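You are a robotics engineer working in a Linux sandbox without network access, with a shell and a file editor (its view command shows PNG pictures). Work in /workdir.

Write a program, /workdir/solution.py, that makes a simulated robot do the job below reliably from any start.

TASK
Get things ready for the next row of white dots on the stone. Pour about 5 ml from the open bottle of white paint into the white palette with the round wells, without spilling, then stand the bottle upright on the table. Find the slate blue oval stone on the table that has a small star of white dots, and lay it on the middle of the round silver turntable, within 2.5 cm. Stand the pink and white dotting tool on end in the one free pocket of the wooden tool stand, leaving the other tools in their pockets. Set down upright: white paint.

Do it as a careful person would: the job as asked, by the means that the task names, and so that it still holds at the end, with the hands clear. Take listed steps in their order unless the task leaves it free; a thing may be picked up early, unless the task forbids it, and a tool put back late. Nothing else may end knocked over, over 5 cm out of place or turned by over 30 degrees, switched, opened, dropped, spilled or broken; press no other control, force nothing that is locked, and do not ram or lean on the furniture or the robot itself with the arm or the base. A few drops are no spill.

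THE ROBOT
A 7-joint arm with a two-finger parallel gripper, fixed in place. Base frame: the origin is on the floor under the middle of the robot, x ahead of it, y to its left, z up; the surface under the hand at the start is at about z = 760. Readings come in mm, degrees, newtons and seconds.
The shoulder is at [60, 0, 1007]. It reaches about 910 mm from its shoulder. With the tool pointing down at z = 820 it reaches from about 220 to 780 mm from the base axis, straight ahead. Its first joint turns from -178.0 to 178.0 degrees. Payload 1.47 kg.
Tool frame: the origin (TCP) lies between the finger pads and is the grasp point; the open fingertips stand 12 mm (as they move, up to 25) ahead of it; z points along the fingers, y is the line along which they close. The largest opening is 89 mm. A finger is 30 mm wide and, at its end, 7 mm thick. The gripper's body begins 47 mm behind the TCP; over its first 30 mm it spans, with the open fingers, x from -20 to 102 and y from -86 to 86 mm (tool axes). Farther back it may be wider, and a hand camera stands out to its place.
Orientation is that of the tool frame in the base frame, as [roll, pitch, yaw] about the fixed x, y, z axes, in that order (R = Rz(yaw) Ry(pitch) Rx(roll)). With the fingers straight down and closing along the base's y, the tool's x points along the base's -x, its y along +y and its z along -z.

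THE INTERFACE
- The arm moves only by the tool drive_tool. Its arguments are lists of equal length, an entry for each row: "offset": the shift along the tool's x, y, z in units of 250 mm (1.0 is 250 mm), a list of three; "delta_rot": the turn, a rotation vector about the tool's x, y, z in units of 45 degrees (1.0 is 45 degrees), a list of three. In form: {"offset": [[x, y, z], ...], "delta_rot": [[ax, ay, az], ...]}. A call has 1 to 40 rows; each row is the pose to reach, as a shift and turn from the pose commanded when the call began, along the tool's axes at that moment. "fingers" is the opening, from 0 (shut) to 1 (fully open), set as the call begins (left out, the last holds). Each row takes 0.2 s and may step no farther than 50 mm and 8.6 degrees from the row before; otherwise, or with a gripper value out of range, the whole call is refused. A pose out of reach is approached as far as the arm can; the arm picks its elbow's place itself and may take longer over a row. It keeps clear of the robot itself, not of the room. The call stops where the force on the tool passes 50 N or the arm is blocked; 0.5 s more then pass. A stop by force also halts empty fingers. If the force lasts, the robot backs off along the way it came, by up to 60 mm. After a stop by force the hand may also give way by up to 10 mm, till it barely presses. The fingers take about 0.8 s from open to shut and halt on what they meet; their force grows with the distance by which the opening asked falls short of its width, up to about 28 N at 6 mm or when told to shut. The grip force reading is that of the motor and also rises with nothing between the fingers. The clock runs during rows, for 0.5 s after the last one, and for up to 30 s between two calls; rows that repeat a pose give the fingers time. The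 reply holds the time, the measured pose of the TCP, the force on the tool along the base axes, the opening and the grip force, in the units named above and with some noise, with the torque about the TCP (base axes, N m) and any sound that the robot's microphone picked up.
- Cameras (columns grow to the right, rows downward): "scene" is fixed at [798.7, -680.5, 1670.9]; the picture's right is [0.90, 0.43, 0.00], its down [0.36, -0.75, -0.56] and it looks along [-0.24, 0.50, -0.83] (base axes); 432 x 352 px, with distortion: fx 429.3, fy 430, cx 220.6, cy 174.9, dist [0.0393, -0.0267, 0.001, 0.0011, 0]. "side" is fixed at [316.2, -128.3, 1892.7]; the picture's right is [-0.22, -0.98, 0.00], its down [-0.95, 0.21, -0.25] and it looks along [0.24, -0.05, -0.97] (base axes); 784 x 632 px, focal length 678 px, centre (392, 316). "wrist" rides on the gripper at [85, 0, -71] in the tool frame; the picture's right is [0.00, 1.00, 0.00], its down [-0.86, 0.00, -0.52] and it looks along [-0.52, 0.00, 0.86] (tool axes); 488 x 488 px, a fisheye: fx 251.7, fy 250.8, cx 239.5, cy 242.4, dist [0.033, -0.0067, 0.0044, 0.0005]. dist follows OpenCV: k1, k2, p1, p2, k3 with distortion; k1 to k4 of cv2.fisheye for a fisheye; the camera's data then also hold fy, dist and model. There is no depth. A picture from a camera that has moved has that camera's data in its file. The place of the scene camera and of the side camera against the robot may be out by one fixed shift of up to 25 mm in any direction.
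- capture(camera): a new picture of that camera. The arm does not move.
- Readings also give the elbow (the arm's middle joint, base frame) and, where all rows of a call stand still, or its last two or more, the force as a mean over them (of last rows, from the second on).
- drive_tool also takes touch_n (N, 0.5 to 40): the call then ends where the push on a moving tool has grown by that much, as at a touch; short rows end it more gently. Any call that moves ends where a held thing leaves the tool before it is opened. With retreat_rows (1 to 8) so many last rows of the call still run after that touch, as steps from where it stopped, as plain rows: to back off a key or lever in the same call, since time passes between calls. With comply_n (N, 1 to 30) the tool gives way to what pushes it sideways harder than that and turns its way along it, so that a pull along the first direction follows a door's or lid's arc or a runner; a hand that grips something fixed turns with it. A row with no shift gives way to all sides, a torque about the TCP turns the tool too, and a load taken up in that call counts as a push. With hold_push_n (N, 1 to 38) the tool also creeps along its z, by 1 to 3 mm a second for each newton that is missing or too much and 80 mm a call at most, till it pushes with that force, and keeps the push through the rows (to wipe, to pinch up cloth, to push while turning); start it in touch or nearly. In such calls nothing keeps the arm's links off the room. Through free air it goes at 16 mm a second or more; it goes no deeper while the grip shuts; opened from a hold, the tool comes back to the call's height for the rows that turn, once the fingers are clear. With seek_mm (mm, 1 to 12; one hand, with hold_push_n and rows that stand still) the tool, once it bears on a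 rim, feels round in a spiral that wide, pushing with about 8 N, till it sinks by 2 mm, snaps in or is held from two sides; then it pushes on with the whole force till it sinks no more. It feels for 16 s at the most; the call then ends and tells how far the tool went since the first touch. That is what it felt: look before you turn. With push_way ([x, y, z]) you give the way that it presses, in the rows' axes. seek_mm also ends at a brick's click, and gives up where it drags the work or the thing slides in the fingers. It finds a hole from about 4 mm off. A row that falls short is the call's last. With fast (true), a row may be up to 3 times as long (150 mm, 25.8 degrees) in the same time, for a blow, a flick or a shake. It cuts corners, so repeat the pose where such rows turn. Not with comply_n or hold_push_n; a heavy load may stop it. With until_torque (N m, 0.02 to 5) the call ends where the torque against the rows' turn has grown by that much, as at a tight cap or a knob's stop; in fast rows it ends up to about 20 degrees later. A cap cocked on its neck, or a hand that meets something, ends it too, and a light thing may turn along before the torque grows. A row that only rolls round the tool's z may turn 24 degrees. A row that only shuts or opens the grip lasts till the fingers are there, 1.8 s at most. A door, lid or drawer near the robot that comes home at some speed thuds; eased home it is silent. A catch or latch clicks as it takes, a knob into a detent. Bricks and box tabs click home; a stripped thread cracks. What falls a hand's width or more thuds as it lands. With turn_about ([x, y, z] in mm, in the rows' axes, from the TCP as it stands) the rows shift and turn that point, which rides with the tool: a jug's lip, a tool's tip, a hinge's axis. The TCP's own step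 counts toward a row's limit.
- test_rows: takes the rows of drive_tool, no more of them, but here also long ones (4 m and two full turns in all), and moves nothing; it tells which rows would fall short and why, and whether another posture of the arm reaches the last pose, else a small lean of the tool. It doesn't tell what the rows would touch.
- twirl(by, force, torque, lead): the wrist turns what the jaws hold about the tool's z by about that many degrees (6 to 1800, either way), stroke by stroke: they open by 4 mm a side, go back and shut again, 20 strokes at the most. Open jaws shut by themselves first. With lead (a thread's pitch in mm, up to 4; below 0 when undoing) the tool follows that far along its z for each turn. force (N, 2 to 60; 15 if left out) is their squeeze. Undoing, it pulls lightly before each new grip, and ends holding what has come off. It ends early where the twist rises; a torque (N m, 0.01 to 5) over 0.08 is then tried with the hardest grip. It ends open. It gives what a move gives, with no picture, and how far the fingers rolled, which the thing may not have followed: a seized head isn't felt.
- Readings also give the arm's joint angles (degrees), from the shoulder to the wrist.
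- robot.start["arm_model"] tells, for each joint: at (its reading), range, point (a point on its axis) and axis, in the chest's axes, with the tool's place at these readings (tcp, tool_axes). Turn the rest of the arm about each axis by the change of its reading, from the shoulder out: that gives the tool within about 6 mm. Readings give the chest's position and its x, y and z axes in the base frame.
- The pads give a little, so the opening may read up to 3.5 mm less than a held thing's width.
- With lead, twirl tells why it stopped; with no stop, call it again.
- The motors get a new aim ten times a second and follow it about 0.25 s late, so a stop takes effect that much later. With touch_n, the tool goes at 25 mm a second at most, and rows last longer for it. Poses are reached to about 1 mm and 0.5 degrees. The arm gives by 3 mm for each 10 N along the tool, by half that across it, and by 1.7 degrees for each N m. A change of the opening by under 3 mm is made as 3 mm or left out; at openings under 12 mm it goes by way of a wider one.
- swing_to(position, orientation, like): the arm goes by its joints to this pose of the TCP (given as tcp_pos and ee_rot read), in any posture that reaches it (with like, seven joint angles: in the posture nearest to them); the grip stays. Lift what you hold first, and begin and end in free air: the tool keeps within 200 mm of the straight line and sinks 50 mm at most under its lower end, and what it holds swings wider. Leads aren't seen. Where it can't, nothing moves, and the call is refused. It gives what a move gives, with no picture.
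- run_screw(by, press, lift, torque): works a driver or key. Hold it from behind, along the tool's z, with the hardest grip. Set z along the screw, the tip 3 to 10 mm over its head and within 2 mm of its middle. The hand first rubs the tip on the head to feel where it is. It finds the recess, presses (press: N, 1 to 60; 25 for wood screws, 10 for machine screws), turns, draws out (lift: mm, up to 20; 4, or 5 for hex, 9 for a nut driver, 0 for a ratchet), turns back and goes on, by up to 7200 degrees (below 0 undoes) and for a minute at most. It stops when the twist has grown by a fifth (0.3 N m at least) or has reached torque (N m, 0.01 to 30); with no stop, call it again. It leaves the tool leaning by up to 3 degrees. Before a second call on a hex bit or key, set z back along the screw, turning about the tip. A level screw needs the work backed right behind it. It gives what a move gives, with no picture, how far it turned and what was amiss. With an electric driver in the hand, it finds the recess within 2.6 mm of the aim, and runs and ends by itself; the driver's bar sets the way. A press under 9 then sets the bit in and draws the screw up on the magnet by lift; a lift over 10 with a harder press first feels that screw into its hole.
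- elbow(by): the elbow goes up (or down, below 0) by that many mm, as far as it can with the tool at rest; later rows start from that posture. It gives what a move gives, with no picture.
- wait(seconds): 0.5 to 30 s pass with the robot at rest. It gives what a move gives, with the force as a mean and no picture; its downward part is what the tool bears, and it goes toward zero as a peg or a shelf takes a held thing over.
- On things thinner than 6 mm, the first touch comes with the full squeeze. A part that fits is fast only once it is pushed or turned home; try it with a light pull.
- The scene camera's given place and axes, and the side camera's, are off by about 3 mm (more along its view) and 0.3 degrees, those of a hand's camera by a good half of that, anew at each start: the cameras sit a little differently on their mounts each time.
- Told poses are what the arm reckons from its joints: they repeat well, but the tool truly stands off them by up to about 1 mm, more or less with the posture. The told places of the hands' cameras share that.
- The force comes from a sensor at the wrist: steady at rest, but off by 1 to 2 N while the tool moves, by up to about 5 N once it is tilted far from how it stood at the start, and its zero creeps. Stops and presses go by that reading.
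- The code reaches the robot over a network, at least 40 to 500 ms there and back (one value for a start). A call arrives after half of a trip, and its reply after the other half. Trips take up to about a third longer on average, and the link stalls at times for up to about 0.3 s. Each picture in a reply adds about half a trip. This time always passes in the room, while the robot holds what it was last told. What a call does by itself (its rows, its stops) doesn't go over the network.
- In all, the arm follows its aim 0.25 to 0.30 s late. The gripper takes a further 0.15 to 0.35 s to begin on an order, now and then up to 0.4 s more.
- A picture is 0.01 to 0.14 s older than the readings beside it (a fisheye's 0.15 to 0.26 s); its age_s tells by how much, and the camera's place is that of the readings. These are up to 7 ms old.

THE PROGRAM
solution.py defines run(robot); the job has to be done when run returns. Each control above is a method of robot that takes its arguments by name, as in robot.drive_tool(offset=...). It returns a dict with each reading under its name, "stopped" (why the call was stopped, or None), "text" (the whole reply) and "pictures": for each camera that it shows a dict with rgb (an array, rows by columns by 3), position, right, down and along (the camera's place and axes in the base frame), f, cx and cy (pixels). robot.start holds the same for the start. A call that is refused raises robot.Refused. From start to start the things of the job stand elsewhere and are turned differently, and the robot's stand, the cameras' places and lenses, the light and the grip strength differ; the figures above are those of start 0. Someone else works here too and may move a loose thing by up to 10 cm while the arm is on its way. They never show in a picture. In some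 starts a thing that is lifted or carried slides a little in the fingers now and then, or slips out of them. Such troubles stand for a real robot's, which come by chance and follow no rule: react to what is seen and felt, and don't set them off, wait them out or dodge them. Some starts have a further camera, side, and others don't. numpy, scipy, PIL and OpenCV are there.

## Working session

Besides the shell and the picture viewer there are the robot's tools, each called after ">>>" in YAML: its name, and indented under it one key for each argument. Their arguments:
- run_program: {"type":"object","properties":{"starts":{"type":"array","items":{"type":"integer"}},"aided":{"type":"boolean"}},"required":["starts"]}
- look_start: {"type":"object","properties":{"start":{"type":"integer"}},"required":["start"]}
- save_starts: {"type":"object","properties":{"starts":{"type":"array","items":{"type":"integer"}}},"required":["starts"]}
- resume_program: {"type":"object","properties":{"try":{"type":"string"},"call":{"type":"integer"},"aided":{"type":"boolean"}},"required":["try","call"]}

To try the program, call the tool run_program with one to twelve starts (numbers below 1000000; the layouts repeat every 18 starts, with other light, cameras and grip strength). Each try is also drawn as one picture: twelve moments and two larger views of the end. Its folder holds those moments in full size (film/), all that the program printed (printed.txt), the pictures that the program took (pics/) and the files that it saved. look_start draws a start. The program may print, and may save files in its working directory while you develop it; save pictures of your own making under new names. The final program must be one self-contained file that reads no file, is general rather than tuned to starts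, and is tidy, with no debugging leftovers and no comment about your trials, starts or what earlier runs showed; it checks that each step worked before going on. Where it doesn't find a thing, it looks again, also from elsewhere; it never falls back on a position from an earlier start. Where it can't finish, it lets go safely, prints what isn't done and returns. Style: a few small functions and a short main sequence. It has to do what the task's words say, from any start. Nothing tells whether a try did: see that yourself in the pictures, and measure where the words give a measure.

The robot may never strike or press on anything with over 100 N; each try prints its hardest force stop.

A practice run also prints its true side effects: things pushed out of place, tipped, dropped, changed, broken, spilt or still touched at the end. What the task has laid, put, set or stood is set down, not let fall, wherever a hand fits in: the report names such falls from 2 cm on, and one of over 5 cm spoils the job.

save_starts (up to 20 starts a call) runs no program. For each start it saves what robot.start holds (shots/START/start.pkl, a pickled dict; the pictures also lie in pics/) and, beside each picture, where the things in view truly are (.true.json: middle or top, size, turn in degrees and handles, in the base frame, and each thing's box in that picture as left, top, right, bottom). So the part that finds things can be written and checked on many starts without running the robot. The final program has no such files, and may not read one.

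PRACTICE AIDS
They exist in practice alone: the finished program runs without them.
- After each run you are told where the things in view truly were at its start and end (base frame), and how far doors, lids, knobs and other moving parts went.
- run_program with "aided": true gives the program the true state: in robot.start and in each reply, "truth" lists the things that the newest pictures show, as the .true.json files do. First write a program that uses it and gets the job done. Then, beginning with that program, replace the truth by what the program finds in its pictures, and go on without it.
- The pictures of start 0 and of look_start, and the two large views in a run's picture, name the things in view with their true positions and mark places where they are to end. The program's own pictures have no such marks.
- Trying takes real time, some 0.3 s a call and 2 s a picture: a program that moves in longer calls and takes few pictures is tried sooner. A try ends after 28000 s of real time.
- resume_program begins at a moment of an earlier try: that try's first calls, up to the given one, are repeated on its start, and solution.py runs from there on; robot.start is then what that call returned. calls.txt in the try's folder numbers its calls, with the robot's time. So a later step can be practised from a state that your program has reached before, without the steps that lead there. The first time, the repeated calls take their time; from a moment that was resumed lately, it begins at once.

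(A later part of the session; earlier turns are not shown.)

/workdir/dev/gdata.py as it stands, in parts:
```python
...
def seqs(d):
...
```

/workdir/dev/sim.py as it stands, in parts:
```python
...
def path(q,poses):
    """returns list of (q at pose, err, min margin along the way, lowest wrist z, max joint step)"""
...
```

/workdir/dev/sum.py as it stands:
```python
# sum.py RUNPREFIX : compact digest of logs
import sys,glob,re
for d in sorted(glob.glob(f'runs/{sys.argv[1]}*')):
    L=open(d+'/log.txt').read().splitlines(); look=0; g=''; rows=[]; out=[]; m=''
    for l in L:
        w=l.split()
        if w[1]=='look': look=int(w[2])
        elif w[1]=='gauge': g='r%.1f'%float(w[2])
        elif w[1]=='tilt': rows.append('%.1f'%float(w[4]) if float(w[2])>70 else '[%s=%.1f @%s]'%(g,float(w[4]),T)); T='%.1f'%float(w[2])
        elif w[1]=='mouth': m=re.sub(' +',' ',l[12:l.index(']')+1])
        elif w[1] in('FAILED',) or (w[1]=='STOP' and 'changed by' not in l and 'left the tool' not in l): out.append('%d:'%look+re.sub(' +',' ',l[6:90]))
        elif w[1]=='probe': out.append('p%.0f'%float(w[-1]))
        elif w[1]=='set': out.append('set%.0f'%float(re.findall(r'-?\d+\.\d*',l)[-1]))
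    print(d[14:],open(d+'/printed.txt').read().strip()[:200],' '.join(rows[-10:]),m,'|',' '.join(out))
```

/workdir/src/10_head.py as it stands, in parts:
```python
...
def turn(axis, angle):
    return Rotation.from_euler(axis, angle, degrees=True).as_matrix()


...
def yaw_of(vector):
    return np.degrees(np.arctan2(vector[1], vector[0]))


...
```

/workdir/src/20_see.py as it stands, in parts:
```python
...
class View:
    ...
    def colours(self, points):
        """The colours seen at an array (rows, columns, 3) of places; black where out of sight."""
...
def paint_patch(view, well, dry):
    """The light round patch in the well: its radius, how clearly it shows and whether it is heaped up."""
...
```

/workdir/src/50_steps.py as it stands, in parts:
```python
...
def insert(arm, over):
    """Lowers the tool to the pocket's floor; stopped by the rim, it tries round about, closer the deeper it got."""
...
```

>>> run_program:
  starts: [1075,1076,1077,1078,1079,1080,1081,1082,1083,1084,1085,1090]

```text
start 1075: the program ran to its end; ended at 270 s after 153 calls; force stops 0; side effects: none; picture: runs/052_start1075/film.png
truly, at the start (base frame, mm): white paint bottle middle [266.0, 280.0, 810.0], turned -39.0 degrees; paint palette middle [620.0, 328.0, 767.0], turned -61.0 degrees; craft table top [620.0, 200.0, 760.0], turned -90.0 degrees; slate blue oval stone middle [528.0, 116.0, 770.0], turned -87.0 degrees; turntable top top [580.0, -70.0, 793.0], turned -90.0 degrees; pink and white dotting tool middle [703.0, 144.0, 766.0], turned 4.0 degrees; free tool stand pocket top [862.0, 92.0, 768.0], turned -90.0 degrees; paint bottle cap middle [410.0, 450.0, 767.0], turned -90.0 degrees; paper towel middle [638.0, 212.0, 760.0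], its own corners [[507.0, 360.0, 760.0], [490.0, 81.0, 760.0], [769.0, 63.0, 760.0], [787.0, 343.0, 760.0]], 100% lying open; turntable plate middle [580.0, -70.0, 788.0], turned to -0.0 degrees (shut 0.0, open 360.0); painting turntable middle [580.0, -70.0, 770.0], turned -90.0 degrees; cotton swab middle [641.0, 15.0, 762.0], turned -100.0 degrees; cotton swab middle [663.0, 15.0, 762.0], turned -93.0 degrees
truly, at the end (base frame, mm): white paint bottle middle [262.0, 284.0, 810.0], turned -51.0 degrees; paint palette middle [620.0, 328.0, 767.0], turned -61.0 degrees; craft table top [620.0, 200.0, 760.0], turned -90.0 degrees; slate blue oval stone middle [579.0, -70.0, 802.0], turned -99.0 degrees; turntable top top [580.0, -70.0, 793.0], turned -90.0 degrees; pink and white dotting tool middle [864.0, 90.0, 836.0], turned -26.0 degrees; free tool stand pocket top [862.0, 92.0, 768.0], turned -90.0 degrees; turntable plate middle [580.0, -70.0, 788.0], turned to 0.1 degrees (shut 0.0, open 360.0); painting turntable middle [580.0, -70.0, 770.0], turned -90.0 degrees; cotton swab middle [641.0, 15.0, 762.0], turned -100.0 degrees; cotton swab middle [663.0, 15.0, 762.0], turned -93.0 degrees; paper towel middle [638.0, 212.0, 760.0], its own corners [[507.0, 361.0, 760.0], [489.0, 81.0, 760.0], [769.0, 63.0, 760.0], [787.0, 343.0, 760.0]], 100% lying open; cotton swab middle [685.0, 15.0, 762.0], turned -86.0 degrees; rinsing water cup middle [750.0, -35.0, 798.0], turned -90.0 degrees; work lamp head middle [860.0, 247.0, 1171.0], turned to -0.0 degrees (shut -40.0, open 40.0)
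truly, parts that move: turntable plate turns from 0 (shut) to 360 (open) degrees: -0 at the start, -0 to 0.2 on the way, 0.1 at the end; work lamp head turns from -40 (shut) to 40 (open) degrees: -0 at the start, -0 to -0 on the way, -0 at the end; left table drawer slides from 0 (shut) to 320 (open) mm: 0 at the start, 0 to 0 on the way, 0 at the end; right table drawer slides from 0 (shut) to 320 (open) mm: 0 at the start, 0 to 0 on the way, 0 at the end; swab box lid turns from 0 (shut) to 115 (open) degrees: -0 at the start, -0 to -0 on the way, -0 at the end

start 1076: the program ran to its end; ended at 248 s after 147 calls; force stops 0; side effects: none; picture: runs/052_start1076/film.png
truly, at the start (base frame, mm): white paint bottle middle [360.0, 503.0, 810.0], turned -47.0 degrees; paint palette middle [579.0, 312.0, 767.0], turned -29.0 degrees; craft table top [670.0, 200.0, 760.0], turned -90.0 degrees; slate blue oval stone middle [727.0, 267.0, 770.0], turned -87.0 degrees; turntable top top [630.0, -70.0, 793.0], turned -90.0 degrees; pink and white dotting tool middle [753.0, 144.0, 766.0], turned 4.0 degrees; free tool stand pocket top [912.0, 92.0, 768.0], turned -90.0 degrees; black round stone middle [600.0, -230.0, 770.0], turned -82.0 degrees; turntable plate middle [630.0, -70.0, 788.0], turned to -0.0 degrees (shut 0.0, open 360.0); teal oval stone middle [595.0, -330.0, 769.0], turned -10.0 degrees; varnish brush middle [675.0, -300.0, 765.0], turned 91.0 degrees; cotton swab middle [691.0, 15.0, 762.0], turned -100.0 degrees; purple mandala stone middle [600.0, -455.0, 769.0], turned -100.0 degrees; cotton swab middle [713.0, 15.0, 762.0], turned -93.0 degrees; cotton swab middle [735.0, 15.0, 762.0], turned -86.0 degrees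; rinsing water cup middle [800.0, -35.0, 798.0], turned -90.0 degrees
truly, at the end (base frame, mm): white paint bottle middle [359.0, 503.0, 810.0], turned -46.0 degrees; paint palette middle [579.0, 312.0, 767.0], turned -29.0 degrees; craft table top [670.0, 200.0, 760.0], turned -90.0 degrees; slate blue oval stone middle [632.0, -70.0, 802.0], turned -97.0 degrees; turntable top top [630.0, -70.0, 793.0], turned -90.0 degrees; pink and white dotting tool middle [914.0, 89.0, 836.0], turned -68.0 degrees; free tool stand pocket top [912.0, 92.0, 768.0], turned -90.0 degrees; turntable plate middle [630.0, -70.0, 788.0], turned to 0.5 degrees (shut 0.0, open 360.0); cotton swab middle [691.0, 15.0, 762.0], turned -100.0 degrees; cotton swab middle [713.0, 15.0, 762.0], turned -93.0 degrees; paper towel middle [688.0, 212.0, 760.0], its own corners [[557.0, 360.0, 760.0], [539.0, 81.0, 760.0], [819.0, 63.0, 760.0], [837.0, 343.0, 760.0]], 100% lying open; cotton swab middle [735.0, 15.0, 762.0], turned -86.0 degrees
truly, parts that move: turntable plate turns from 0 (shut) to 360 (open) degrees: -0 at the start, -0 to 0.5 on the way, 0.5 at the end; left table drawer slides from 0 (shut) to 320 (open) mm: 0 at the start, 0 to 0 on the way, 0 at the end

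start 1077: the program ran to its end; ended at 239 s after 137 calls; force stops 0; side effects: none; picture: runs/052_start1077/film.png
truly, at the start (base frame, mm): white paint bottle middle [432.0, 476.0, 810.0], turned -111.0 degrees; paint palette middle [777.0, 274.0, 767.0], turned -97.0 degrees; craft table top [620.0, 150.0, 760.0], turned -90.0 degrees; slate blue oval stone middle [571.0, 194.0, 770.0], turned -87.0 degrees; turntable top top [580.0, -120.0, 793.0], turned -90.0 degrees; pink and white dotting tool middle [703.0, 94.0, 766.0], turned 4.0 degrees; free tool stand pocket top [862.0, 42.0, 768.0], turned -90.0 degrees; paper towel middle [638.0, 162.0, 760.0], its own corners [[507.0, 310.0, 760.0], [489.0, 31.0, 760.0], [769.0, 13.0, 760.0], [787.0, 293.0, 760.0]], 100% lying open; paint bottle cap middle [410.0, 400.0, 767.0], turned -90.0 degrees; turntable plate middle [580.0, -120.0, 788.0], turned to -0.0 degrees (shut 0.0, open 360.0); cotton swab middle [641.0, -35.0, 762.0], turned -100.0 degrees; painting turntable middle [580.0, -120.0, 770.0], turned -90.0 degrees; cotton swab middle [663.0, -35.0, 762.0], turned -93.0 degrees; cotton swab middle [685.0, -35.0, 762.0], turned -86.0 degrees; blue paint pot middle [610.0, 400.0, 774.0], turned -90.0 degrees
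truly, at the end (base frame, mm): white paint bottle middle [431.0, 476.0, 810.0], turned -111.0 degrees; paint palette middle [777.0, 273.0, 767.0], turned -97.0 degrees; craft table top [620.0, 150.0, 760.0], turned -90.0 degrees; slate blue oval stone middle [581.0, -120.0, 802.0], turned -102.0 degrees; turntable top top [580.0, -120.0, 793.0], turned -90.0 degrees; pink and white dotting tool middle [864.0, 39.0, 836.0], turned -65.0 degrees; free tool stand pocket top [862.0, 42.0, 768.0], turned -90.0 degrees; turntable plate middle [580.0, -120.0, 788.0], turned to -0.4 degrees (shut 0.0, open 360.0); paper towel middle [638.0, 162.0, 760.0], its own corners [[507.0, 310.0, 760.0], [489.0, 31.0, 760.0], [769.0, 13.0, 760.0], [787.0, 293.0, 760.0]], 100% lying open; cotton swab middle [641.0, -35.0, 762.0], turned -100.0 degrees; painting turntable middle [580.0, -120.0, 770.0], turned -90.0 degrees; cotton swab middle [663.0, -35.0, 762.0], turned -93.0 degrees; cotton swab middle [685.0, -35.0, 762.0], turned -86.0 degrees; work lamp head middle [860.0, 197.0, 1171.0], turned to -0.0 degrees (shut -40.0, open 40.0)
truly, parts that move: turntable plate turns from 0 (shut) to 360 (open) degrees: -0 at the start, -0.4 to -0 on the way, -0.4 at the end; work lamp head turns from -40 (shut) to 40 (open) degrees: -0 at the start, -0 to -0 on the way, -0 at the end; dial turns from 0 (shut) to 355 (open) degrees: 0 at the start, 0 to 0 on the way, 0 at the end

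start 1078: the program ran to its end; ended at 395 s after 218 calls; force stops 0; side effects: none; picture: runs/052_start1078/film.png
truly, at the start (base frame, mm): white paint bottle middle [346.0, 342.0, 810.0], turned -4.0 degrees; paint palette middle [745.0, 231.0, 767.0], turned -165.0 degrees; craft table top [670.0, 100.0, 760.0], turned -90.0 degrees; slate blue oval stone middle [608.0, 191.0, 770.0], turned -87.0 degrees; turntable top top [630.0, -170.0, 793.0], turned -90.0 degrees; pink and white dotting tool middle [753.0, 44.0, 766.0], turned 4.0 degrees; free tool stand pocket top [912.0, -8.0, 768.0], turned -90.0 degrees; turntable plate middle [630.0, -170.0, 788.0], turned to -0.0 degrees (shut 0.0, open 360.0); cotton swab middle [691.0, -85.0, 762.0], turned -100.0 degrees; cotton swab middle [713.0, -85.0, 762.0], turned -93.0 degrees; black round stone middle [600.0, -330.0, 770.0], turned -82.0 degrees; cotton swab middle [735.0, -85.0, 762.0], turned -86.0 degrees; paper towel middle [688.0, 112.0, 760.0], its own corners [[557.0, 260.0, 760.0], [539.0, -19.0, 760.0], [819.0, -37.0, 760.0], [837.0, 243.0, 760.0]], 100% lying open
truly, at the end (base frame, mm): white paint bottle middle [342.0, 349.0, 810.0], turned -10.0 degrees; paint palette middle [745.0, 231.0, 767.0], turned -165.0 degrees; craft table top [670.0, 100.0, 760.0], turned -90.0 degrees; slate blue oval stone middle [631.0, -152.0, 802.0], turned -105.0 degrees; turntable top top [630.0, -170.0, 793.0], turned -90.0 degrees; pink and white dotting tool middle [914.0, -10.0, 836.0], turned -51.0 degrees; free tool stand pocket top [912.0, -8.0, 768.0], turned -90.0 degrees; paper towel middle [688.0, 112.0, 760.0], its own corners [[557.0, 260.0, 760.0], [539.0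, -19.0, 760.0], [819.0, -37.0, 760.0], [837.0, 243.0, 760.0]], 100% lying open; turntable plate middle [630.0, -170.0, 788.0], turned to 0.1 degrees (shut 0.0, open 360.0); paint bottle cap middle [460.0, 350.0, 767.0], turned -90.0 degrees; cotton swab middle [691.0, -85.0, 762.0], turned -100.0 degrees
truly, parts that move: turntable plate turns from 0 (shut) to 360 (open) degrees: -0 at the start, -0 to 0.1 on the way, 0.1 at the end; work lamp head turns from -40 (shut) to 40 (open) degrees: -0 at the start, -0 to -0 on the way, -0 at the end
Step broken off: the fingers have lost their hold.
Step broken off: the fingers have lost their hold.
Step broken off: the fingers found no ground.
Step broken off: the fingers found no ground.
Not done: lay the stone on the turntable.

start 1079: the program ran to its end; ended at 228 s after 127 calls; force stops 0; side effects: none; picture: runs/052_start1079/film.png
truly, at the start (base frame, mm): white paint bottle middle [279.0, 410.0, 810.0], turned -54.0 degrees; paint palette middle [760.0, 172.0, 767.0], turned 161.0 degrees; craft table top [620.0, 100.0, 760.0], turned -90.0 degrees; slate blue oval stone middle [742.0, -11.0, 770.0], turned -87.0 degrees; turntable top top [580.0, -170.0, 793.0], turned -90.0 degrees; pink and white dotting tool middle [703.0, 44.0, 766.0], turned 4.0 degrees; free tool stand pocket top [862.0, -8.0, 768.0], turned -90.0 degrees; turntable plate middle [580.0, -170.0, 788.0], turned to -0.0 degrees (shut 0.0, open 360.0); black round stone middle [550.0, -330.0, 770.0], turned -82.0 degrees; painting turntable middle [580.0, -170.0, 770.0], turned -90.0 degrees; teal oval stone middle [545.0, -430.0, 769.0], turned -10.0 degrees; varnish brush middle [625.0, -400.0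, 765.0], turned 91.0 degrees; cotton swab middle [641.0, -85.0, 762.0], turned -100.0 degrees; cotton swab middle [663.0, -85.0, 762.0], turned -93.0 degrees; cotton swab middle [685.0, -85.0, 762.0], turned -86.0 degrees; rinsing water cup middle [750.0, -135.0, 798.0], turned -90.0 degrees
truly, at the end (base frame, mm): white paint bottle middle [279.0, 412.0, 810.0], turned -49.0 degrees; paint palette middle [760.0, 172.0, 767.0], turned 162.0 degrees; craft table top [620.0, 100.0, 760.0], turned -90.0 degrees; slate blue oval stone middle [582.0, -170.0, 802.0], turned -111.0 degrees; turntable top top [580.0, -170.0, 793.0], turned -91.0 degrees; pink and white dotting tool middle [864.0, -10.0, 836.0], turned -50.0 degrees; free tool stand pocket top [862.0, -8.0, 768.0], turned -90.0 degrees; paper towel middle [638.0, 112.0, 760.0], its own corners [[507.0, 260.0, 760.0], [490.0, -19.0, 760.0], [769.0, -37.0, 760.0], [787.0, 243.0, 760.0]], 100% lying open; turntable plate middle [580.0, -170.0, 788.0], turned to -0.8 degrees (shut 0.0, open 360.0); cotton swab middle [641.0, -85.0, 762.0], turned -100.0 degrees; work lamp head middle [860.0, 147.0, 1171.0], turned to -0.0 degrees (shut -40.0, open 40.0); cotton swab middle [663.0, -85.0, 762.0], turned -93.0 degrees; painting turntable middle [580.0, -170.0, 770.0], turned -90.0 degrees; paint bottle cap middle [410.0, 350.0, 767.0], turned -90.0 degrees; cotton swab middle [685.0, -85.0, 762.0], turned -86.0 degrees
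truly, parts that move: turntable plate turns from 0 (shut) to 360 (open) degrees: -0 at the start, -0.8 to -0 on the way, -0.8 at the end; work lamp head turns from -40 (shut) to 40 (open) degrees: -0 at the start, -0 to -0 on the way, -0 at the end; left table drawer slides from 0 (shut) to 320 (open) mm: 0 at the start, 0 to 0 on the way, 0 at the end

start 1080: the program ran to its end; ended at 291 s after 133 calls; force stops 0; side effects: none; picture: runs/052_start1080/film.png
truly, at the start (base frame, mm): white paint bottle middle [279.0, 112.0, 810.0], turned 57.0 degrees; paint palette middle [766.0, -8.0, 766.0], turned 37.0 degrees; craft table top [620.0, -150.0, 760.0], turned -90.0 degrees; slate blue oval stone middle [622.0, -18.0, 770.0], turned -87.0 degrees; turntable top top [580.0, -420.0, 793.0], turned -90.0 degrees; pink and white dotting tool middle [703.0, -206.0, 766.0], turned 4.0 degrees; free tool stand pocket top [862.0, -258.0, 768.0], turned -90.0 degrees; bare oval cement stone middle [550.0, 310.0, 769.0], turned -102.0 degrees; small mixing cup middle [545.0, 195.0, 780.0], turned -90.0 degrees; rough round cement cast middle [555.0, 410.0, 770.0], turned -60.0 degrees; wooden stirring stick middle [603.0, 270.0, 761.0], turned -94.0 degrees; paint bottle cap middle [410.0, 100.0, 767.0], turned -90.0 degrees; teal pot lid middle [665.0, 260.0, 784.0], turned -90.0 degrees; pink pot lid middle [650.0, 185.0, 784.0], turned -90.0 degrees; yellow pot lid middle [675.0, 335.0, 784.0], turned -90.0 degrees; teal paint pot middle [665.0, 260.0, 773.0], turned -90.0 degrees
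truly, at the end (base frame, mm): white paint bottle middle [279.0, 112.0, 810.0], turned 57.0 degrees; paint palette middle [766.0, -8.0, 766.0], turned 37.0 degrees; craft table top [620.0, -150.0, 760.0], turned -90.0 degrees; slate blue oval stone middle [581.0, -422.0, 802.0], turned -128.0 degrees; turntable top top [580.0, -420.0, 793.0], turned -90.0 degrees; pink and white dotting tool middle [864.0, -258.0, 836.0], turned 13.0 degrees; free tool stand pocket top [862.0, -258.0, 768.0], turned -90.0 degrees; paint bottle cap middle [410.0, 100.0, 767.0], turned -90.0 degrees; small mixing cup middle [545.0, 195.0, 780.0], turned -90.0 degrees; blue paint pot middle [610.0, 100.0, 774.0], turned -90.0 degrees; pink pot lid middle [650.0, 185.0, 784.0], turned -90.0 degrees; paint bottle cap middle [750.0, 140.0, 856.0], turned -105.0 degrees; pink paint pot middle [650.0, 185.0, 773.0], turned -90.0 degrees; bare oval cement stone middle [550.0, 310.0, 769.0], turned -102.0 degrees; wooden stirring stick middle [603.0, 270.0, 761.0], turned -94.0 degrees; teal pot lid middle [665.0, 260.0, 784.0], turned -90.0 degrees
truly, parts that move: dial turns from 0 (shut) to 355 (open) degrees: 0 at the start, 0 to 0 on the way, 0 at the end; work lamp head turns from -40 (shut) to 40 (open) degrees: -0 at the start, -0 to -0 on the way, -0 at the end; turntable plate turns from 0 (shut) to 360 (open) degrees: -0 at the start, -0.2 to -0 on the way, -0.2 at the end; swab box lid turns from 0 (shut) to 115 (open) degrees: -0 at the start, -0 to -0 on the way, -0 at the end

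start 1081: the program ran to its end; ended at 320 s after 154 calls; force stops 0; side effects: none; picture: runs/052_start1081/film.png
truly, at the start (base frame, mm): white paint bottle middle [426.0, 222.0, 810.0], turned 106.0 degrees; paint palette middle [799.0, 203.0, 767.0], turned -121.0 degrees; craft table top [670.0, 100.0, 760.0], turned -90.0 degrees; slate blue oval stone middle [568.0, 198.0, 770.0], turned -87.0 degrees; turntable top top [630.0, -170.0, 793.0], turned -90.0 degrees; pink and white dotting tool middle [753.0, 44.0, 766.0], turned 4.0 degrees; free tool stand pocket top [912.0, -8.0, 768.0], turned -90.0 degrees; paint bottle cap middle [460.0, 350.0, 767.0], turned -90.0 degrees; small mixing cup middle [595.0, 445.0, 780.0], turned -90.0 degrees; blue paint pot middle [660.0, 350.0, 774.0], turned -90.0 degrees; pink pot lid middle [700.0, 435.0, 784.0], turned -90.0 degrees; bare oval cement stone middle [600.0, 560.0, 769.0], turned -102.0 degrees; pink paint pot middle [700.0, 435.0, 773.0], turned -90.0 degrees
truly, at the end (base frame, mm): white paint bottle middle [426.0, 222.0, 810.0], turned 106.0 degrees; paint palette middle [799.0, 203.0, 767.0], turned -121.0 degrees; craft table top [670.0, 100.0, 760.0], turned -90.0 degrees; slate blue oval stone middle [630.0, -170.0, 802.0], turned -106.0 degrees; turntable top top [630.0, -170.0, 793.0], turned -90.0 degrees; pink and white dotting tool middle [914.0, -10.0, 836.0], turned -22.0 degrees; free tool stand pocket top [912.0, -8.0, 768.0], turned -90.0 degrees; paper towel middle [688.0, 112.0, 760.0], its own corners [[557.0, 260.0, 760.0], [540.0, -19.0, 760.0], [819.0, -37.0, 760.0], [837.0, 243.0, 760.0]], 100% lying open; turntable plate middle [630.0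, -170.0, 788.0], turned to 0.3 degrees (shut 0.0, open 360.0); paint bottle cap middle [460.0, 350.0, 767.0], turned -90.0 degrees; cotton swab middle [691.0, -85.0, 762.0], turned -100.0 degrees
truly, parts that move: turntable plate turns from 0 (shut) to 360 (open) degrees: -0 at the start, -0 to 0.3 on the way, 0.3 at the end; work lamp head turns from -40 (shut) to 40 (open) degrees: -0 at the start, -0 to -0 on the way, -0 at the end

start 1082: the program ran to its end; ended at 236 s after 136 calls; force stops 0; side effects: none; picture: runs/052_start1082/film.png
truly, at the start (base frame, mm): white paint bottle middle [261.0, 107.0, 810.0], turned 114.0 degrees; paint palette middle [711.0, 56.0, 767.0], turned -167.0 degrees; craft table top [620.0, -50.0, 760.0], turned -90.0 degrees; slate blue oval stone middle [511.0, -38.0, 770.0], turned -87.0 degrees; turntable top top [580.0, -320.0, 793.0], turned -90.0 degrees; pink and white dotting tool middle [703.0, -106.0, 766.0], turned 4.0 degrees; free tool stand pocket top [862.0, -158.0, 768.0], turned -90.0 degrees; paper towel middle [638.0, -38.0, 760.0], its own corners [[507.0, 110.0, 760.0], [489.0, -169.0, 760.0], [769.0, -187.0, 760.0], [787.0, 93.0, 760.0]], 100% lying open; paint bottle cap middle [410.0, 200.0, 767.0], turned -90.0 degrees; blue paint pot middle [610.0, 200.0, 774.0], turned -90.0 degrees; cotton swab middle [641.0, -235.0, 762.0], turned -100.0 degrees; small mixing cup middle [545.0, 295.0, 780.0], turned -90.0 degrees; cotton swab middle [663.0, -235.0, 762.0], turned -93.0 degrees; turntable plate middle [580.0, -320.0, 788.0], turned to -0.0 degrees (shut 0.0, open 360.0); work lamp head middle [860.0, -3.0, 1171.0], turned to -0.0 degrees (shut -40.0, open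 40.0); cotton swab middle [685.0, -235.0, 762.0], turned -86.0 degrees
truly, at the end (base frame, mm): white paint bottle middle [261.0, 106.0, 810.0], turned 114.0 degrees; paint palette middle [711.0, 55.0, 767.0], turned -167.0 degrees; craft table top [620.0, -50.0, 760.0], turned -90.0 degrees; slate blue oval stone middle [579.0, -320.0, 802.0], turned -122.0 degrees; turntable top top [580.0, -320.0, 793.0], turned -90.0 degrees; pink and white dotting tool middle [864.0, -160.0, 836.0], turned -53.0 degrees; free tool stand pocket top [862.0, -158.0, 768.0], turned -90.0 degrees; paint bottle cap middle [410.0, 200.0, 767.0], turned -90.0 degrees; blue paint pot middle [610.0, 200.0, 774.0], turned -90.0 degrees; paper towel middle [638.0, -38.0, 761.0], its own corners [[507.0, 110.0, 760.0], [489.0, -168.0, 760.0], [768.0, -187.0, 760.0], [786.0, 93.0, 760.0]], 100% lying open; small mixing cup middle [545.0, 295.0, 780.0], turned -90.0 degrees; paint bottle cap middle [750.0, 240.0, 856.0], turned -105.0 degrees; work lamp head middle [860.0, -3.0, 1171.0], turned to -0.0 degrees (shut -40.0, open 40.0); pink pot lid middle [650.0, 285.0, 784.0], turned -90.0 degrees; pink paint pot middle [650.0, 285.0, 773.0], turned -90.0 degrees
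truly, parts that move: turntable plate turns from 0 (shut) to 360 (open) degrees: -0 at the start, -0 to 0.1 on the way, 0.1 at the end; work lamp head turns from -40 (shut) to 40 (open) degrees: -0 at the start, -0 to -0 on the way, -0 at the end; left table drawer slides from 0 (shut) to 320 (open) mm: 0 at the start, 0 to 0 on the way, 0 at the end

start 1083: the program ran to its end; ended at 270 s after 161 calls; force stops 0; side effects: none; picture: runs/052_start1083/film.png
truly, at the start (base frame, mm): white paint bottle middle [285.0, 415.0, 810.0], turned -149.0 degrees; paint palette middle [731.0, 325.0, 767.0], turned -131.0 degrees; craft table top [620.0, 200.0, 760.0], turned -90.0 degrees; slate blue oval stone middle [530.0, 88.0, 770.0], turned -87.0 degrees; turntable top top [580.0, -70.0, 793.0], turned -90.0 degrees; pink and white dotting tool middle [703.0, 144.0, 766.0], turned 4.0 degrees; free tool stand pocket top [862.0, 92.0, 768.0], turned -90.0 degrees; paint bottle cap middle [410.0, 450.0, 767.0], turned -90.0 degrees
truly, at the end (base frame, mm): white paint bottle middle [284.0, 419.0, 810.0], turned -164.0 degrees; paint palette middle [731.0, 325.0, 767.0], turned -131.0 degrees; craft table top [620.0, 200.0, 760.0], turned -90.0 degrees; slate blue oval stone middle [579.0, -71.0, 802.0], turned -98.0 degrees; turntable top top [580.0, -70.0, 793.0], turned -89.0 degrees; pink and white dotting tool middle [864.0, 90.0, 836.0], turned -35.0 degrees; free tool stand pocket top [862.0, 92.0, 768.0], turned -90.0 degrees; turntable plate middle [580.0, -70.0, 788.0], turned to 1.0 degrees (shut 0.0, open 360.0); cotton swab middle [641.0, 15.0, 762.0], turned -100.0 degrees; cotton swab middle [663.0, 15.0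, 762.0], turned -93.0 degrees; paper towel middle [638.0, 212.0, 760.0], its own corners [[507.0, 360.0, 760.0], [489.0, 81.0, 760.0], [769.0, 63.0, 760.0], [786.0, 342.0, 760.0]], 100% lying open; cotton swab middle [685.0, 15.0, 762.0], turned -86.0 degrees; rinsing water cup middle [750.0, -35.0, 798.0], turned -90.0 degrees; work lamp head middle [860.0, 247.0, 1171.0], turned to -0.0 degrees (shut -40.0, open 40.0)
truly, parts that move: turntable plate turns from 0 (shut) to 360 (open) degrees: -0 at the start, -0 to 3.1 on the way, 1 at the end; work lamp head turns from -40 (shut) to 40 (open) degrees: -0 at the start, -0 to -0 on the way, -0 at the end

start 1084: the program ran to its end; ended at 292 s after 139 calls; force stops 0; side effects: none; picture: runs/052_start1084/film.png
truly, at the start (base frame, mm): white paint bottle middle [335.0, 228.0, 810.0], turned -78.0 degrees; paint palette middle [725.0, 61.0, 767.0], turned 84.0 degrees; craft table top [620.0, -50.0, 760.0], turned -90.0 degrees; slate blue oval stone middle [531.0, -38.0, 770.0], turned -87.0 degrees; turntable top top [580.0, -320.0, 793.0], turned -90.0 degrees; pink and white dotting tool middle [703.0, -106.0, 766.0], turned 4.0 degrees; free tool stand pocket top [862.0, -158.0, 768.0], turned -90.0 degrees
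truly, at the end (base frame, mm): white paint bottle middle [334.0, 228.0, 810.0], turned -80.0 degrees; paint palette middle [725.0, 61.0, 767.0], turned 84.0 degrees; craft table top [620.0, -50.0, 760.0], turned -90.0 degrees; slate blue oval stone middle [580.0, -320.0, 802.0], turned -119.0 degrees; turntable top top [580.0, -320.0, 793.0], turned -91.0 degrees; pink and white dotting tool middle [864.0, -160.0, 836.0], turned -38.0 degrees; free tool stand pocket top [862.0, -158.0, 768.0], turned -90.0 degrees; paint bottle cap middle [410.0, 200.0, 767.0], turned -90.0 degrees; blue paint pot middle [610.0, 200.0, 774.0], turned -90.0 degrees; paper towel middle [638.0, -38.0, 760.0], its own corners [[507.0, 111.0, 760.0], [489.0, -168.0, 760.0], [768.0, -187.0, 760.0], [787.0, 93.0, 760.0]], 100% lying open; small mixing cup middle [545.0, 295.0, 780.0], turned -90.0 degrees; paint bottle cap middle [750.0, 240.0, 856.0], turned -105.0 degrees; work lamp head middle [860.0, -3.0, 1171.0], turned to -0.0 degrees (shut -40.0, open 40.0); pink pot lid middle [650.0, 285.0, 784.0], turned -90.0 degrees; pink paint pot middle [650.0, 285.0, 773.0], turned -90.0 degrees
truly, parts that move: work lamp head turns from -40 (shut) to 40 (open) degrees: -0 at the start, -0 to -0 on the way, -0 at the end; turntable plate turns from 0 (shut) to 360 (open) degrees: -0 at the start, -0.6 to -0 on the way, -0.6 at the end

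start 1085: the program ran to its end; ended at 258 s after 142 calls; force stops 0; side effects: none; picture: runs/052_start1085/film.png
truly, at the start (base frame, mm): white paint bottle middle [368.0, 210.0, 810.0], turned 5.0 degrees; paint palette middle [563.0, 359.0, 766.0], turned -176.0 degrees; craft table top [670.0, 200.0, 760.0], turned -90.0 degrees; slate blue oval stone middle [710.0, 342.0, 770.0], turned -87.0 degrees; turntable top top [630.0, -70.0, 793.0], turned -90.0 degrees; pink and white dotting tool middle [753.0, 144.0, 766.0], turned 4.0 degrees; free tool stand pocket top [912.0, 92.0, 768.0], turned -90.0 degrees; turntable plate middle [630.0, -70.0, 788.0], turned to -0.0 degrees (shut 0.0, open 360.0); painting turntable middle [630.0, -70.0, 770.0], turned -90.0 degrees; cotton swab middle [691.0, 15.0, 762.0], turned -100.0 degrees; cotton swab middle [713.0, 15.0, 762.0], turned -93.0 degrees; paper towel middle [688.0, 212.0, 760.0], its own corners [[557.0, 360.0, 760.0], [540.0, 81.0, 760.0], [819.0, 63.0, 760.0], [837.0, 343.0, 760.0]], 100% lying open; cotton swab middle [735.0, 15.0, 762.0], turned -86.0 degrees; black round stone middle [600.0, -230.0, 770.0], turned -82.0 degrees; rinsing water cup middle [800.0, -35.0, 798.0], turned -90.0 degrees
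truly, at the end (base frame, mm): white paint bottle middle [367.0, 211.0, 810.0], turned 3.0 degrees; paint palette middle [563.0, 359.0, 766.0], turned -176.0 degrees; craft table top [670.0, 200.0, 760.0], turned -90.0 degrees; slate blue oval stone middle [632.0, -70.0, 802.0], turned -97.0 degrees; turntable top top [630.0, -70.0, 793.0], turned -90.0 degrees; pink and white dotting tool middle [914.0, 90.0, 836.0], turned -42.0 degrees; free tool stand pocket top [912.0, 92.0, 768.0], turned -90.0 degrees; turntable plate middle [630.0, -70.0, 788.0], turned to 0.0 degrees (shut 0.0, open 360.0); painting turntable middle [630.0, -70.0, 770.0], turned -90.0 degrees; cotton swab middle [691.0, 15.0, 762.0], turned -100.0 degrees; cotton swab middle [713.0, 15.0, 762.0], turned -93.0 degrees; paper towel middle [688.0, 212.0, 760.0], its own corners [[557.0, 360.0, 760.0], [540.0, 81.0, 760.0], [819.0, 64.0, 760.0], [836.0, 343.0, 760.0]], 100% lying open; cotton swab middle [735.0, 15.0, 762.0], turned -86.0 degrees
truly, parts that move: turntable plate turns from 0 (shut) to 360 (open) degrees: -0 at the start, -0 to -0 on the way, 0 at the end

start 1090: the program ran to its end; ended at 221 s after 133 calls; force stops 0; side effects: none; picture: runs/052_start1090/film.png
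truly, at the start (base frame, mm): white paint bottle middle [362.0, 393.0, 810.0], turned -125.0 degrees; paint palette middle [553.0, 381.0, 767.0], turned 21.0 degrees; craft table top [620.0, 250.0, 760.0], turned -90.0 degrees; slate blue oval stone middle [553.0, 149.0, 770.0], turned -87.0 degrees; turntable top top [580.0, -20.0, 793.0], turned -90.0 degrees; pink and white dotting tool middle [703.0, 194.0, 766.0], turned 4.0 degrees; free tool stand pocket top [862.0, 142.0, 768.0], turned -90.0 degrees; turntable plate middle [580.0, -20.0, 788.0], turned to -0.0 degrees (shut 0.0, open 360.0); painting turntable middle [580.0, -20.0, 770.0], turned -90.0 degrees; black round stone middle [550.0, -180.0, 770.0], turned -82.0 degrees; cotton swab middle [641.0, 65.0, 762.0], turned -100.0 degrees; cotton swab middle [663.0, 65.0, 762.0], turned -93.0 degrees; cotton swab middle [685.0, 65.0, 762.0], turned -86.0 degrees; teal oval stone middle [545.0, -280.0, 769.0], turned -10.0 degrees; rinsing water cup middle [750.0, 15.0, 798.0], turned -90.0 degrees; varnish brush middle [625.0, -250.0, 765.0], turned 91.0 degrees
truly, at the end (base frame, mm): white paint bottle middle [361.0, 394.0, 810.0], turned -125.0 degrees; paint palette middle [553.0, 380.0, 767.0], turned 21.0 degrees; craft table top [620.0, 250.0, 760.0], turned -90.0 degrees; slate blue oval stone middle [581.0, -20.0, 802.0], turned -91.0 degrees; turntable top top [580.0, -20.0, 793.0], turned -89.0 degrees; pink and white dotting tool middle [864.0, 142.0, 836.0], turned -20.0 degrees; free tool stand pocket top [862.0, 142.0, 768.0], turned -90.0 degrees; turntable plate middle [580.0, -20.0, 788.0], turned to 0.6 degrees (shut 0.0, open 360.0); painting turntable middle [580.0, -20.0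, 770.0], turned -90.0 degrees; cotton swab middle [641.0, 65.0, 762.0], turned -100.0 degrees; cotton swab middle [663.0, 65.0, 762.0], turned -93.0 degrees; cotton swab middle [685.0, 65.0, 762.0], turned -86.0 degrees; black round stone middle [550.0, -180.0, 770.0], turned -82.0 degrees; rinsing water cup middle [750.0, 15.0, 798.0], turned -90.0 degrees; paper towel middle [638.0, 261.0, 760.0], its own corners [[507.0, 409.0, 760.0], [490.0, 130.0, 760.0], [769.0, 113.0, 760.0], [786.0, 393.0, 760.0]], 100% lying open
truly, parts that move: turntable plate turns from 0 (shut) to 360 (open) degrees: -0 at the start, -0 to 0.6 on the way, 0.6 at the end; right table drawer slides from 0 (shut) to 320 (open) mm: 0 at the start, 0 to 0 on the way, 0 at the end
```

```bash
cd /workdir; cp solution.py dev/final_052.py; python dev/wells.py 052; sed -n '95,200p' runs/052_start1078/calls.txt | tr '\n' ';'
```

```text
runs/052_start1075 33 [0.0, 0.0, 0.0, 0.8, 1.9, 2.5, 3.7, 4.5]
runs/052_start1076 29 [0.9, 1.0, 1.7, 2.5, 2.6, 3.5, 4.3, 4.3]
runs/052_start1077 20 [0.0, 0.0, 0.0, 0.2, 1.6, 2.3, 5.0, 5.0]
runs/052_start1078 39 [1.5, 2.0, 2.4, 2.6, 3.3, 3.7, 5.2, 4.5]
runs/052_start1079 22 [0.8, 1.5, 2.1, 2.1, 2.5, 2.8, 5.0, 5.0]
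runs/052_start1080 23 [0.0, 2.5, 2.6, 3.2, 4.0, 4.3, 5.8, 5.5]
runs/052_start1081 31 [0.9, 1.3, 1.9, 0.4, 2.9, 3.7, 5.1, 4.8]
runs/052_start1082 26 [0.9, 1.5, 2.0, 2.4, 3.0, 3.2, 4.0, 4.5]
runs/052_start1083 39 [1.8, 2.1, 2.4, 3.3, 3.7, 3.3, 4.3, 5.6]
runs/052_start1084 23 [0.4, 0.8, 1.1, 1.6, 0.9, 2.5, 4.1, 4.5]
runs/052_start1085 28 [2.0, 1.9, 2.4, 2.7, 3.2, 4.0, 4.5, 5.0]
runs/052_start1090 24 [1.8, 2.3, 2.5, 3.0, 3.7, 3.7, 4.5, 5.0]
95 140.1 s drive_tool;96 140.2 s capture;97 142.5 s drive_tool;98 142.7 s capture;99 144.9 s drive_tool;100 149.4 s drive_tool;101 157.4 s drive_tool;102 159.3 s drive_tool;103 161.0 s drive_tool;104 162.4 s drive_tool;105 162.6 s capture;106 165.0 s drive_tool;107 168.5 s swing_to;108 170.2 s drive_tool;109 172.5 s drive_tool;110 172.6 s capture;111 175.3 s drive_tool;112 175.4 s capture;113 178.7 s drive_tool;114 178.8 s capture;115 181.6 s drive_tool;116 181.8 s capture;117 183.8 s drive_tool;118 184.1 s capture;119 185.9 s drive_tool;120 187.6 s drive_tool;121 190.5 s drive_tool;122 191.8 s drive_tool;123 194.0 s drive_tool;124 195.9 s drive_tool;125 199.1 s drive_tool;126 202.1 s drive_tool;127 204.3 s swing_to;128 207.1 s drive_tool;129 209.5 s drive_tool;130 209.8 s capture;131 212.4 s drive_tool;132 212.5 s capture;133 215.8 s drive_tool;134 215.9 s capture;135 218.7 s drive_tool;136 218.9 s capture;137 220.7 s drive_tool;138 220.8 s capture;139 222.6 s drive_tool;140 224.3 s drive_tool;141 227.3 s drive_tool;142 228.6 s drive_tool;143 230.8 s drive_tool;144 232.7 s drive_tool;145 234.8 s drive_tool;146 237.8 s drive_tool;147 240.0 s swing_to;148 242.9 s drive_tool;149 245.2 s drive_tool;150 245.3 s capture;151 248.0 s drive_tool;152 248.2 s capture;153 251.4 s drive_tool;154 251.6 s capture;155 255.0 s drive_tool;156 255.2 s capture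;157 256.8 s drive_tool;158 256.9 s capture;159 258.6 s drive_tool;160 260.2 s drive_tool;161 264.0 s drive_tool;162 266.7 s drive_tool;163 268.9 s swing_to;164 271.4 s drive_tool;165 273.6 s drive_tool;166 273.8 s capture;167 276.4 s drive_tool;168 276.6 s capture;169 279.9 s drive_tool;170 280.1 s capture;171 283.4 s drive_tool;172 283.6 s capture;173 285.2 s drive_tool;174 285.4 s capture;175 287.0 s drive_tool;176 288.7 s drive_tool;177 292.2 s drive_tool;178 294.9 s drive_tool;179 296.4 s swing_to;180 297.9 s drive_tool;181 299.6 s drive_tool;182 299.8 s capture;183 303.4 s drive_tool;184 303.6 s capture;185 305.9 s drive_tool;186 306.1 s capture;187 308.9 s drive_tool;188 309.0 s capture;189 311.5 s drive_tool;190 311.7 s capture;191 314.0 s drive_tool;192 315.6 s drive_tool;193 317.7 s drive_tool;194 319.0 s drive_tool;195 320.7 s drive_tool;196 322.4 s drive_tool;197 326.5 s drive_tool;198 330.6 s swing_to;199 335.2 s drive_tool;200 336.4 s drive_tool;
```

View /workdir/v/m.png

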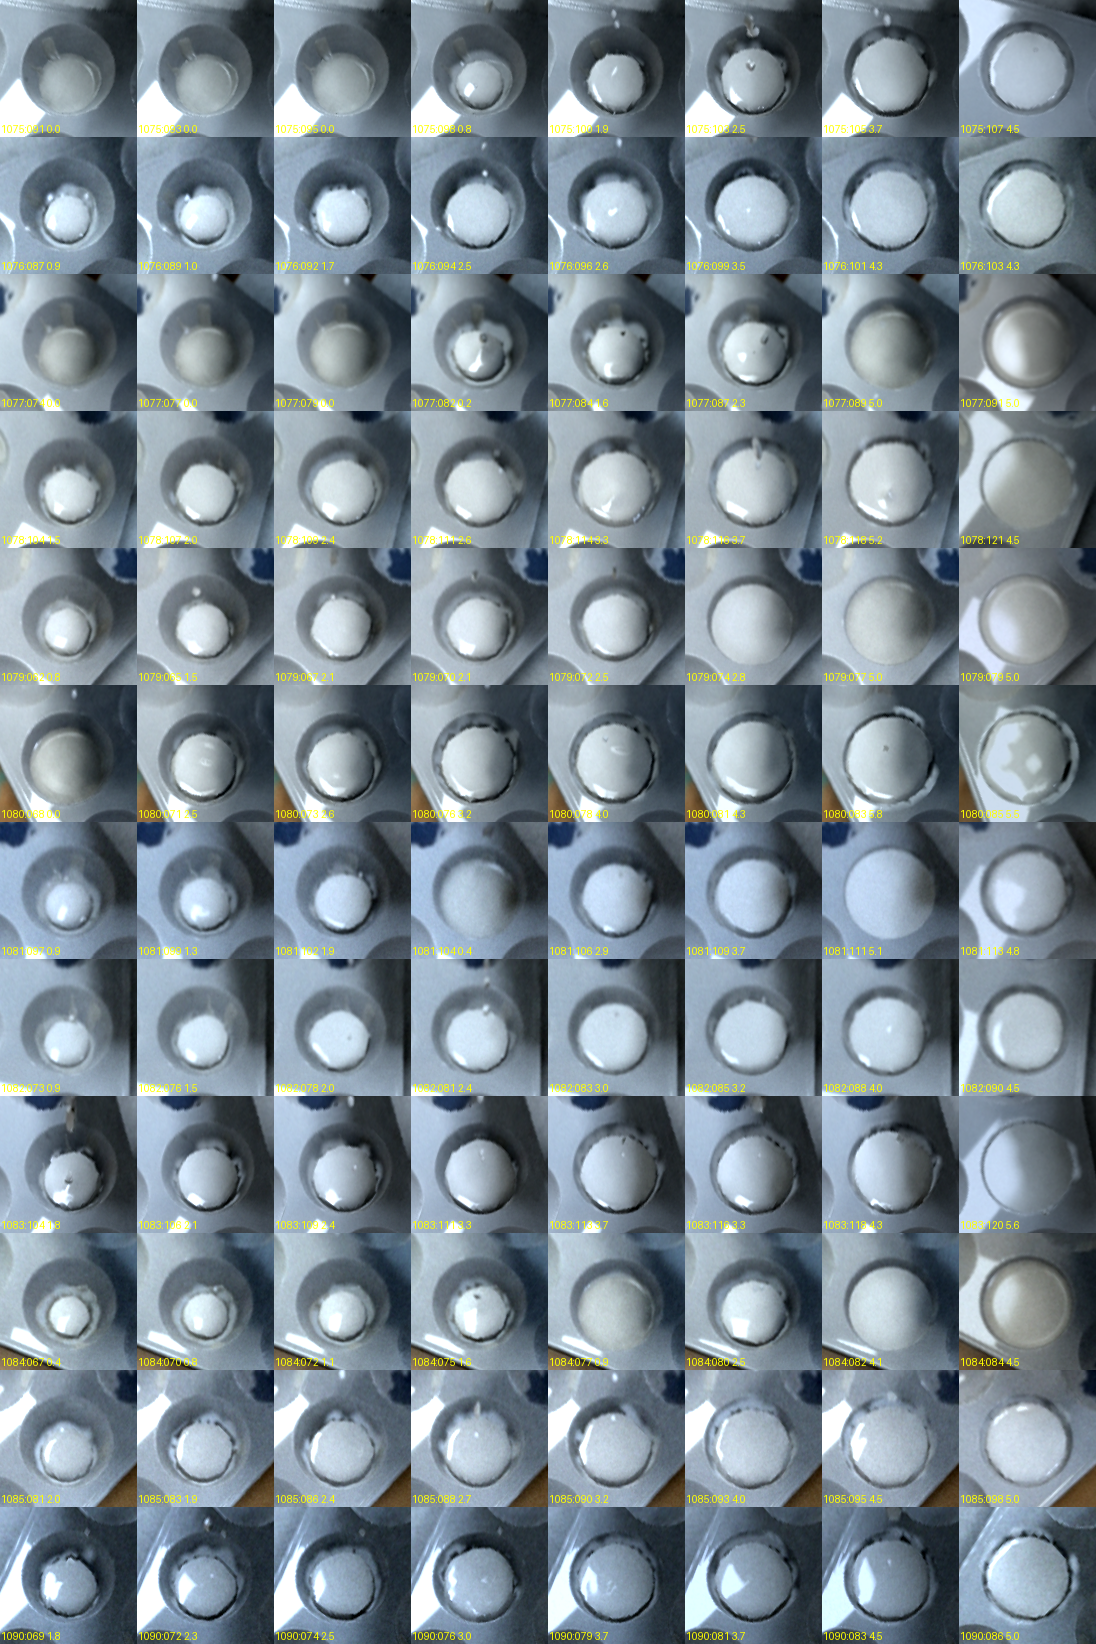

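View /workdir/runs/052_start1078/film.png

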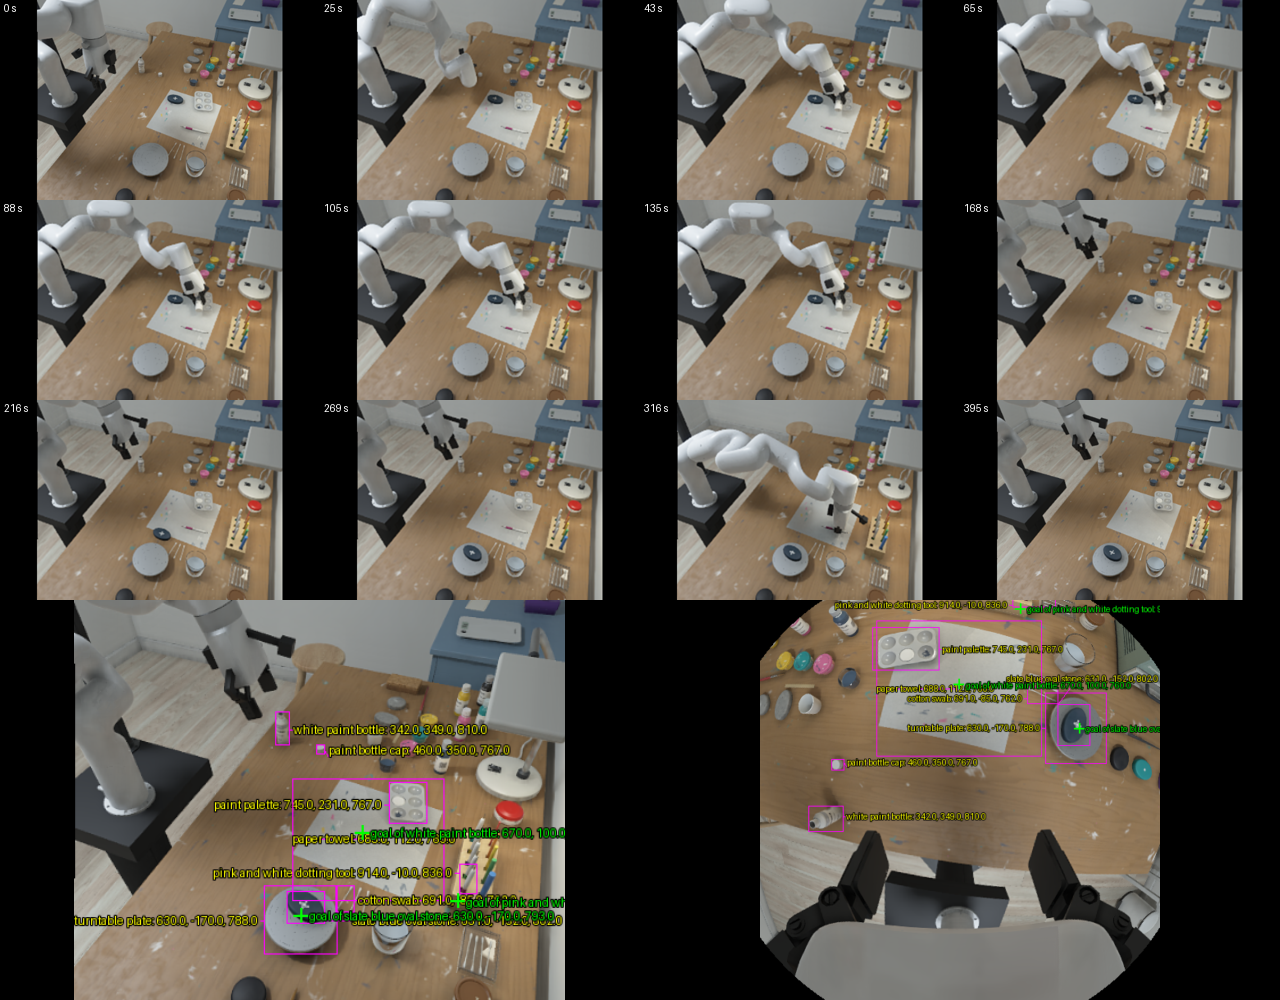

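```bash
cd /workdir; python dev/sum.py 044 051; cat > dev/rest.py <<'EOF'
import sys,glob,json,os; sys.path.insert(0,'dev')
from gdata import *
def rect(v,c,half=25,step=0.25):
    far=yaw_of(c-v.eye); x,y=np.meshgrid(*[np.arange(-half,half,step)]*2)
    return v.colours(c+np.dstack([-y,-x,0*x])@turn('z',far).T)
ims=[]
for a in sys.argv[1:]:
    d,*lab=a.split(':'); d='runs/'+d.replace('_','_start')
    name,well,S=seqs(d)[-1] if d[5:8] not in('044','051') else seqs(d)[0]
    for k,v in S[-2:]:
        v.rgb=v.rgb.astype('f4'); r,c,h=paint_patch(v,well,False)
        im=rect(v,well); lo,hi=np.percentile(im,[0.5,85]); im=Image.fromarray(np.clip((im-lo*.9)/(hi*1.1-lo*.9)*255,0,255).astype('u1'))
        ImageDraw.Draw(im).text((1,186),f'{name}:{k} r{r:.1f} c{c:.2f} {"H" if h else "P"} {lab}',fill=(255,255,0)); ims.append(im)
n=8; M=Image.new('RGB',(200*n,200*((len(ims)+n-1)//n)))
for k,i in enumerate(ims): M.paste(i,(200*(k%n),200*(k//n)))
M.save('v/m.png')
EOF
python dev/rest.py 051_1008:4 051_1012:5 051_1013:5 051_1023:5 051_1025:5 044_1008 044_1012 044_1013 044_1023 044_1025 052_1077 052_1079 052_1084 049_1063 045_1050 046_1058 045_1045 046_1061 052_1081 052_1078
```

```text
1008  0.0 0.0 1.0 1.1 2.1 2.4 2.6 3.7 4.2 [r14.8=4.8 @88.2] [-0.1 -1.04 0. ] | 
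1012  0.0 0.0 0.9 1.0 1.9 2.5 2.6 3.5 4.2 [r14.5=4.5 @88.2] [ 0.39 -0.81 -0. ] | 
1013  0.0 0.0 0.0 1.4 2.4 3.2 3.3 4.0 4.5 [r15.0=5.0 @89.3] [1.6 0.31 0. ] | 
1023 the well is not under the bottle's lip 0.3 0.7 0.9 2.0 2.1 2.3 3.3 3.7 4.3 [r7.8=0.0 @91.0] [-0.02 -0.81 0. ] | 
1025  0.0 0.0 0.0 0.0 0.0 0.0 1.4 2.4 4.2 [r14.5=4.5 @85.8] [ 3.05 -0.01 0. ] | 
```

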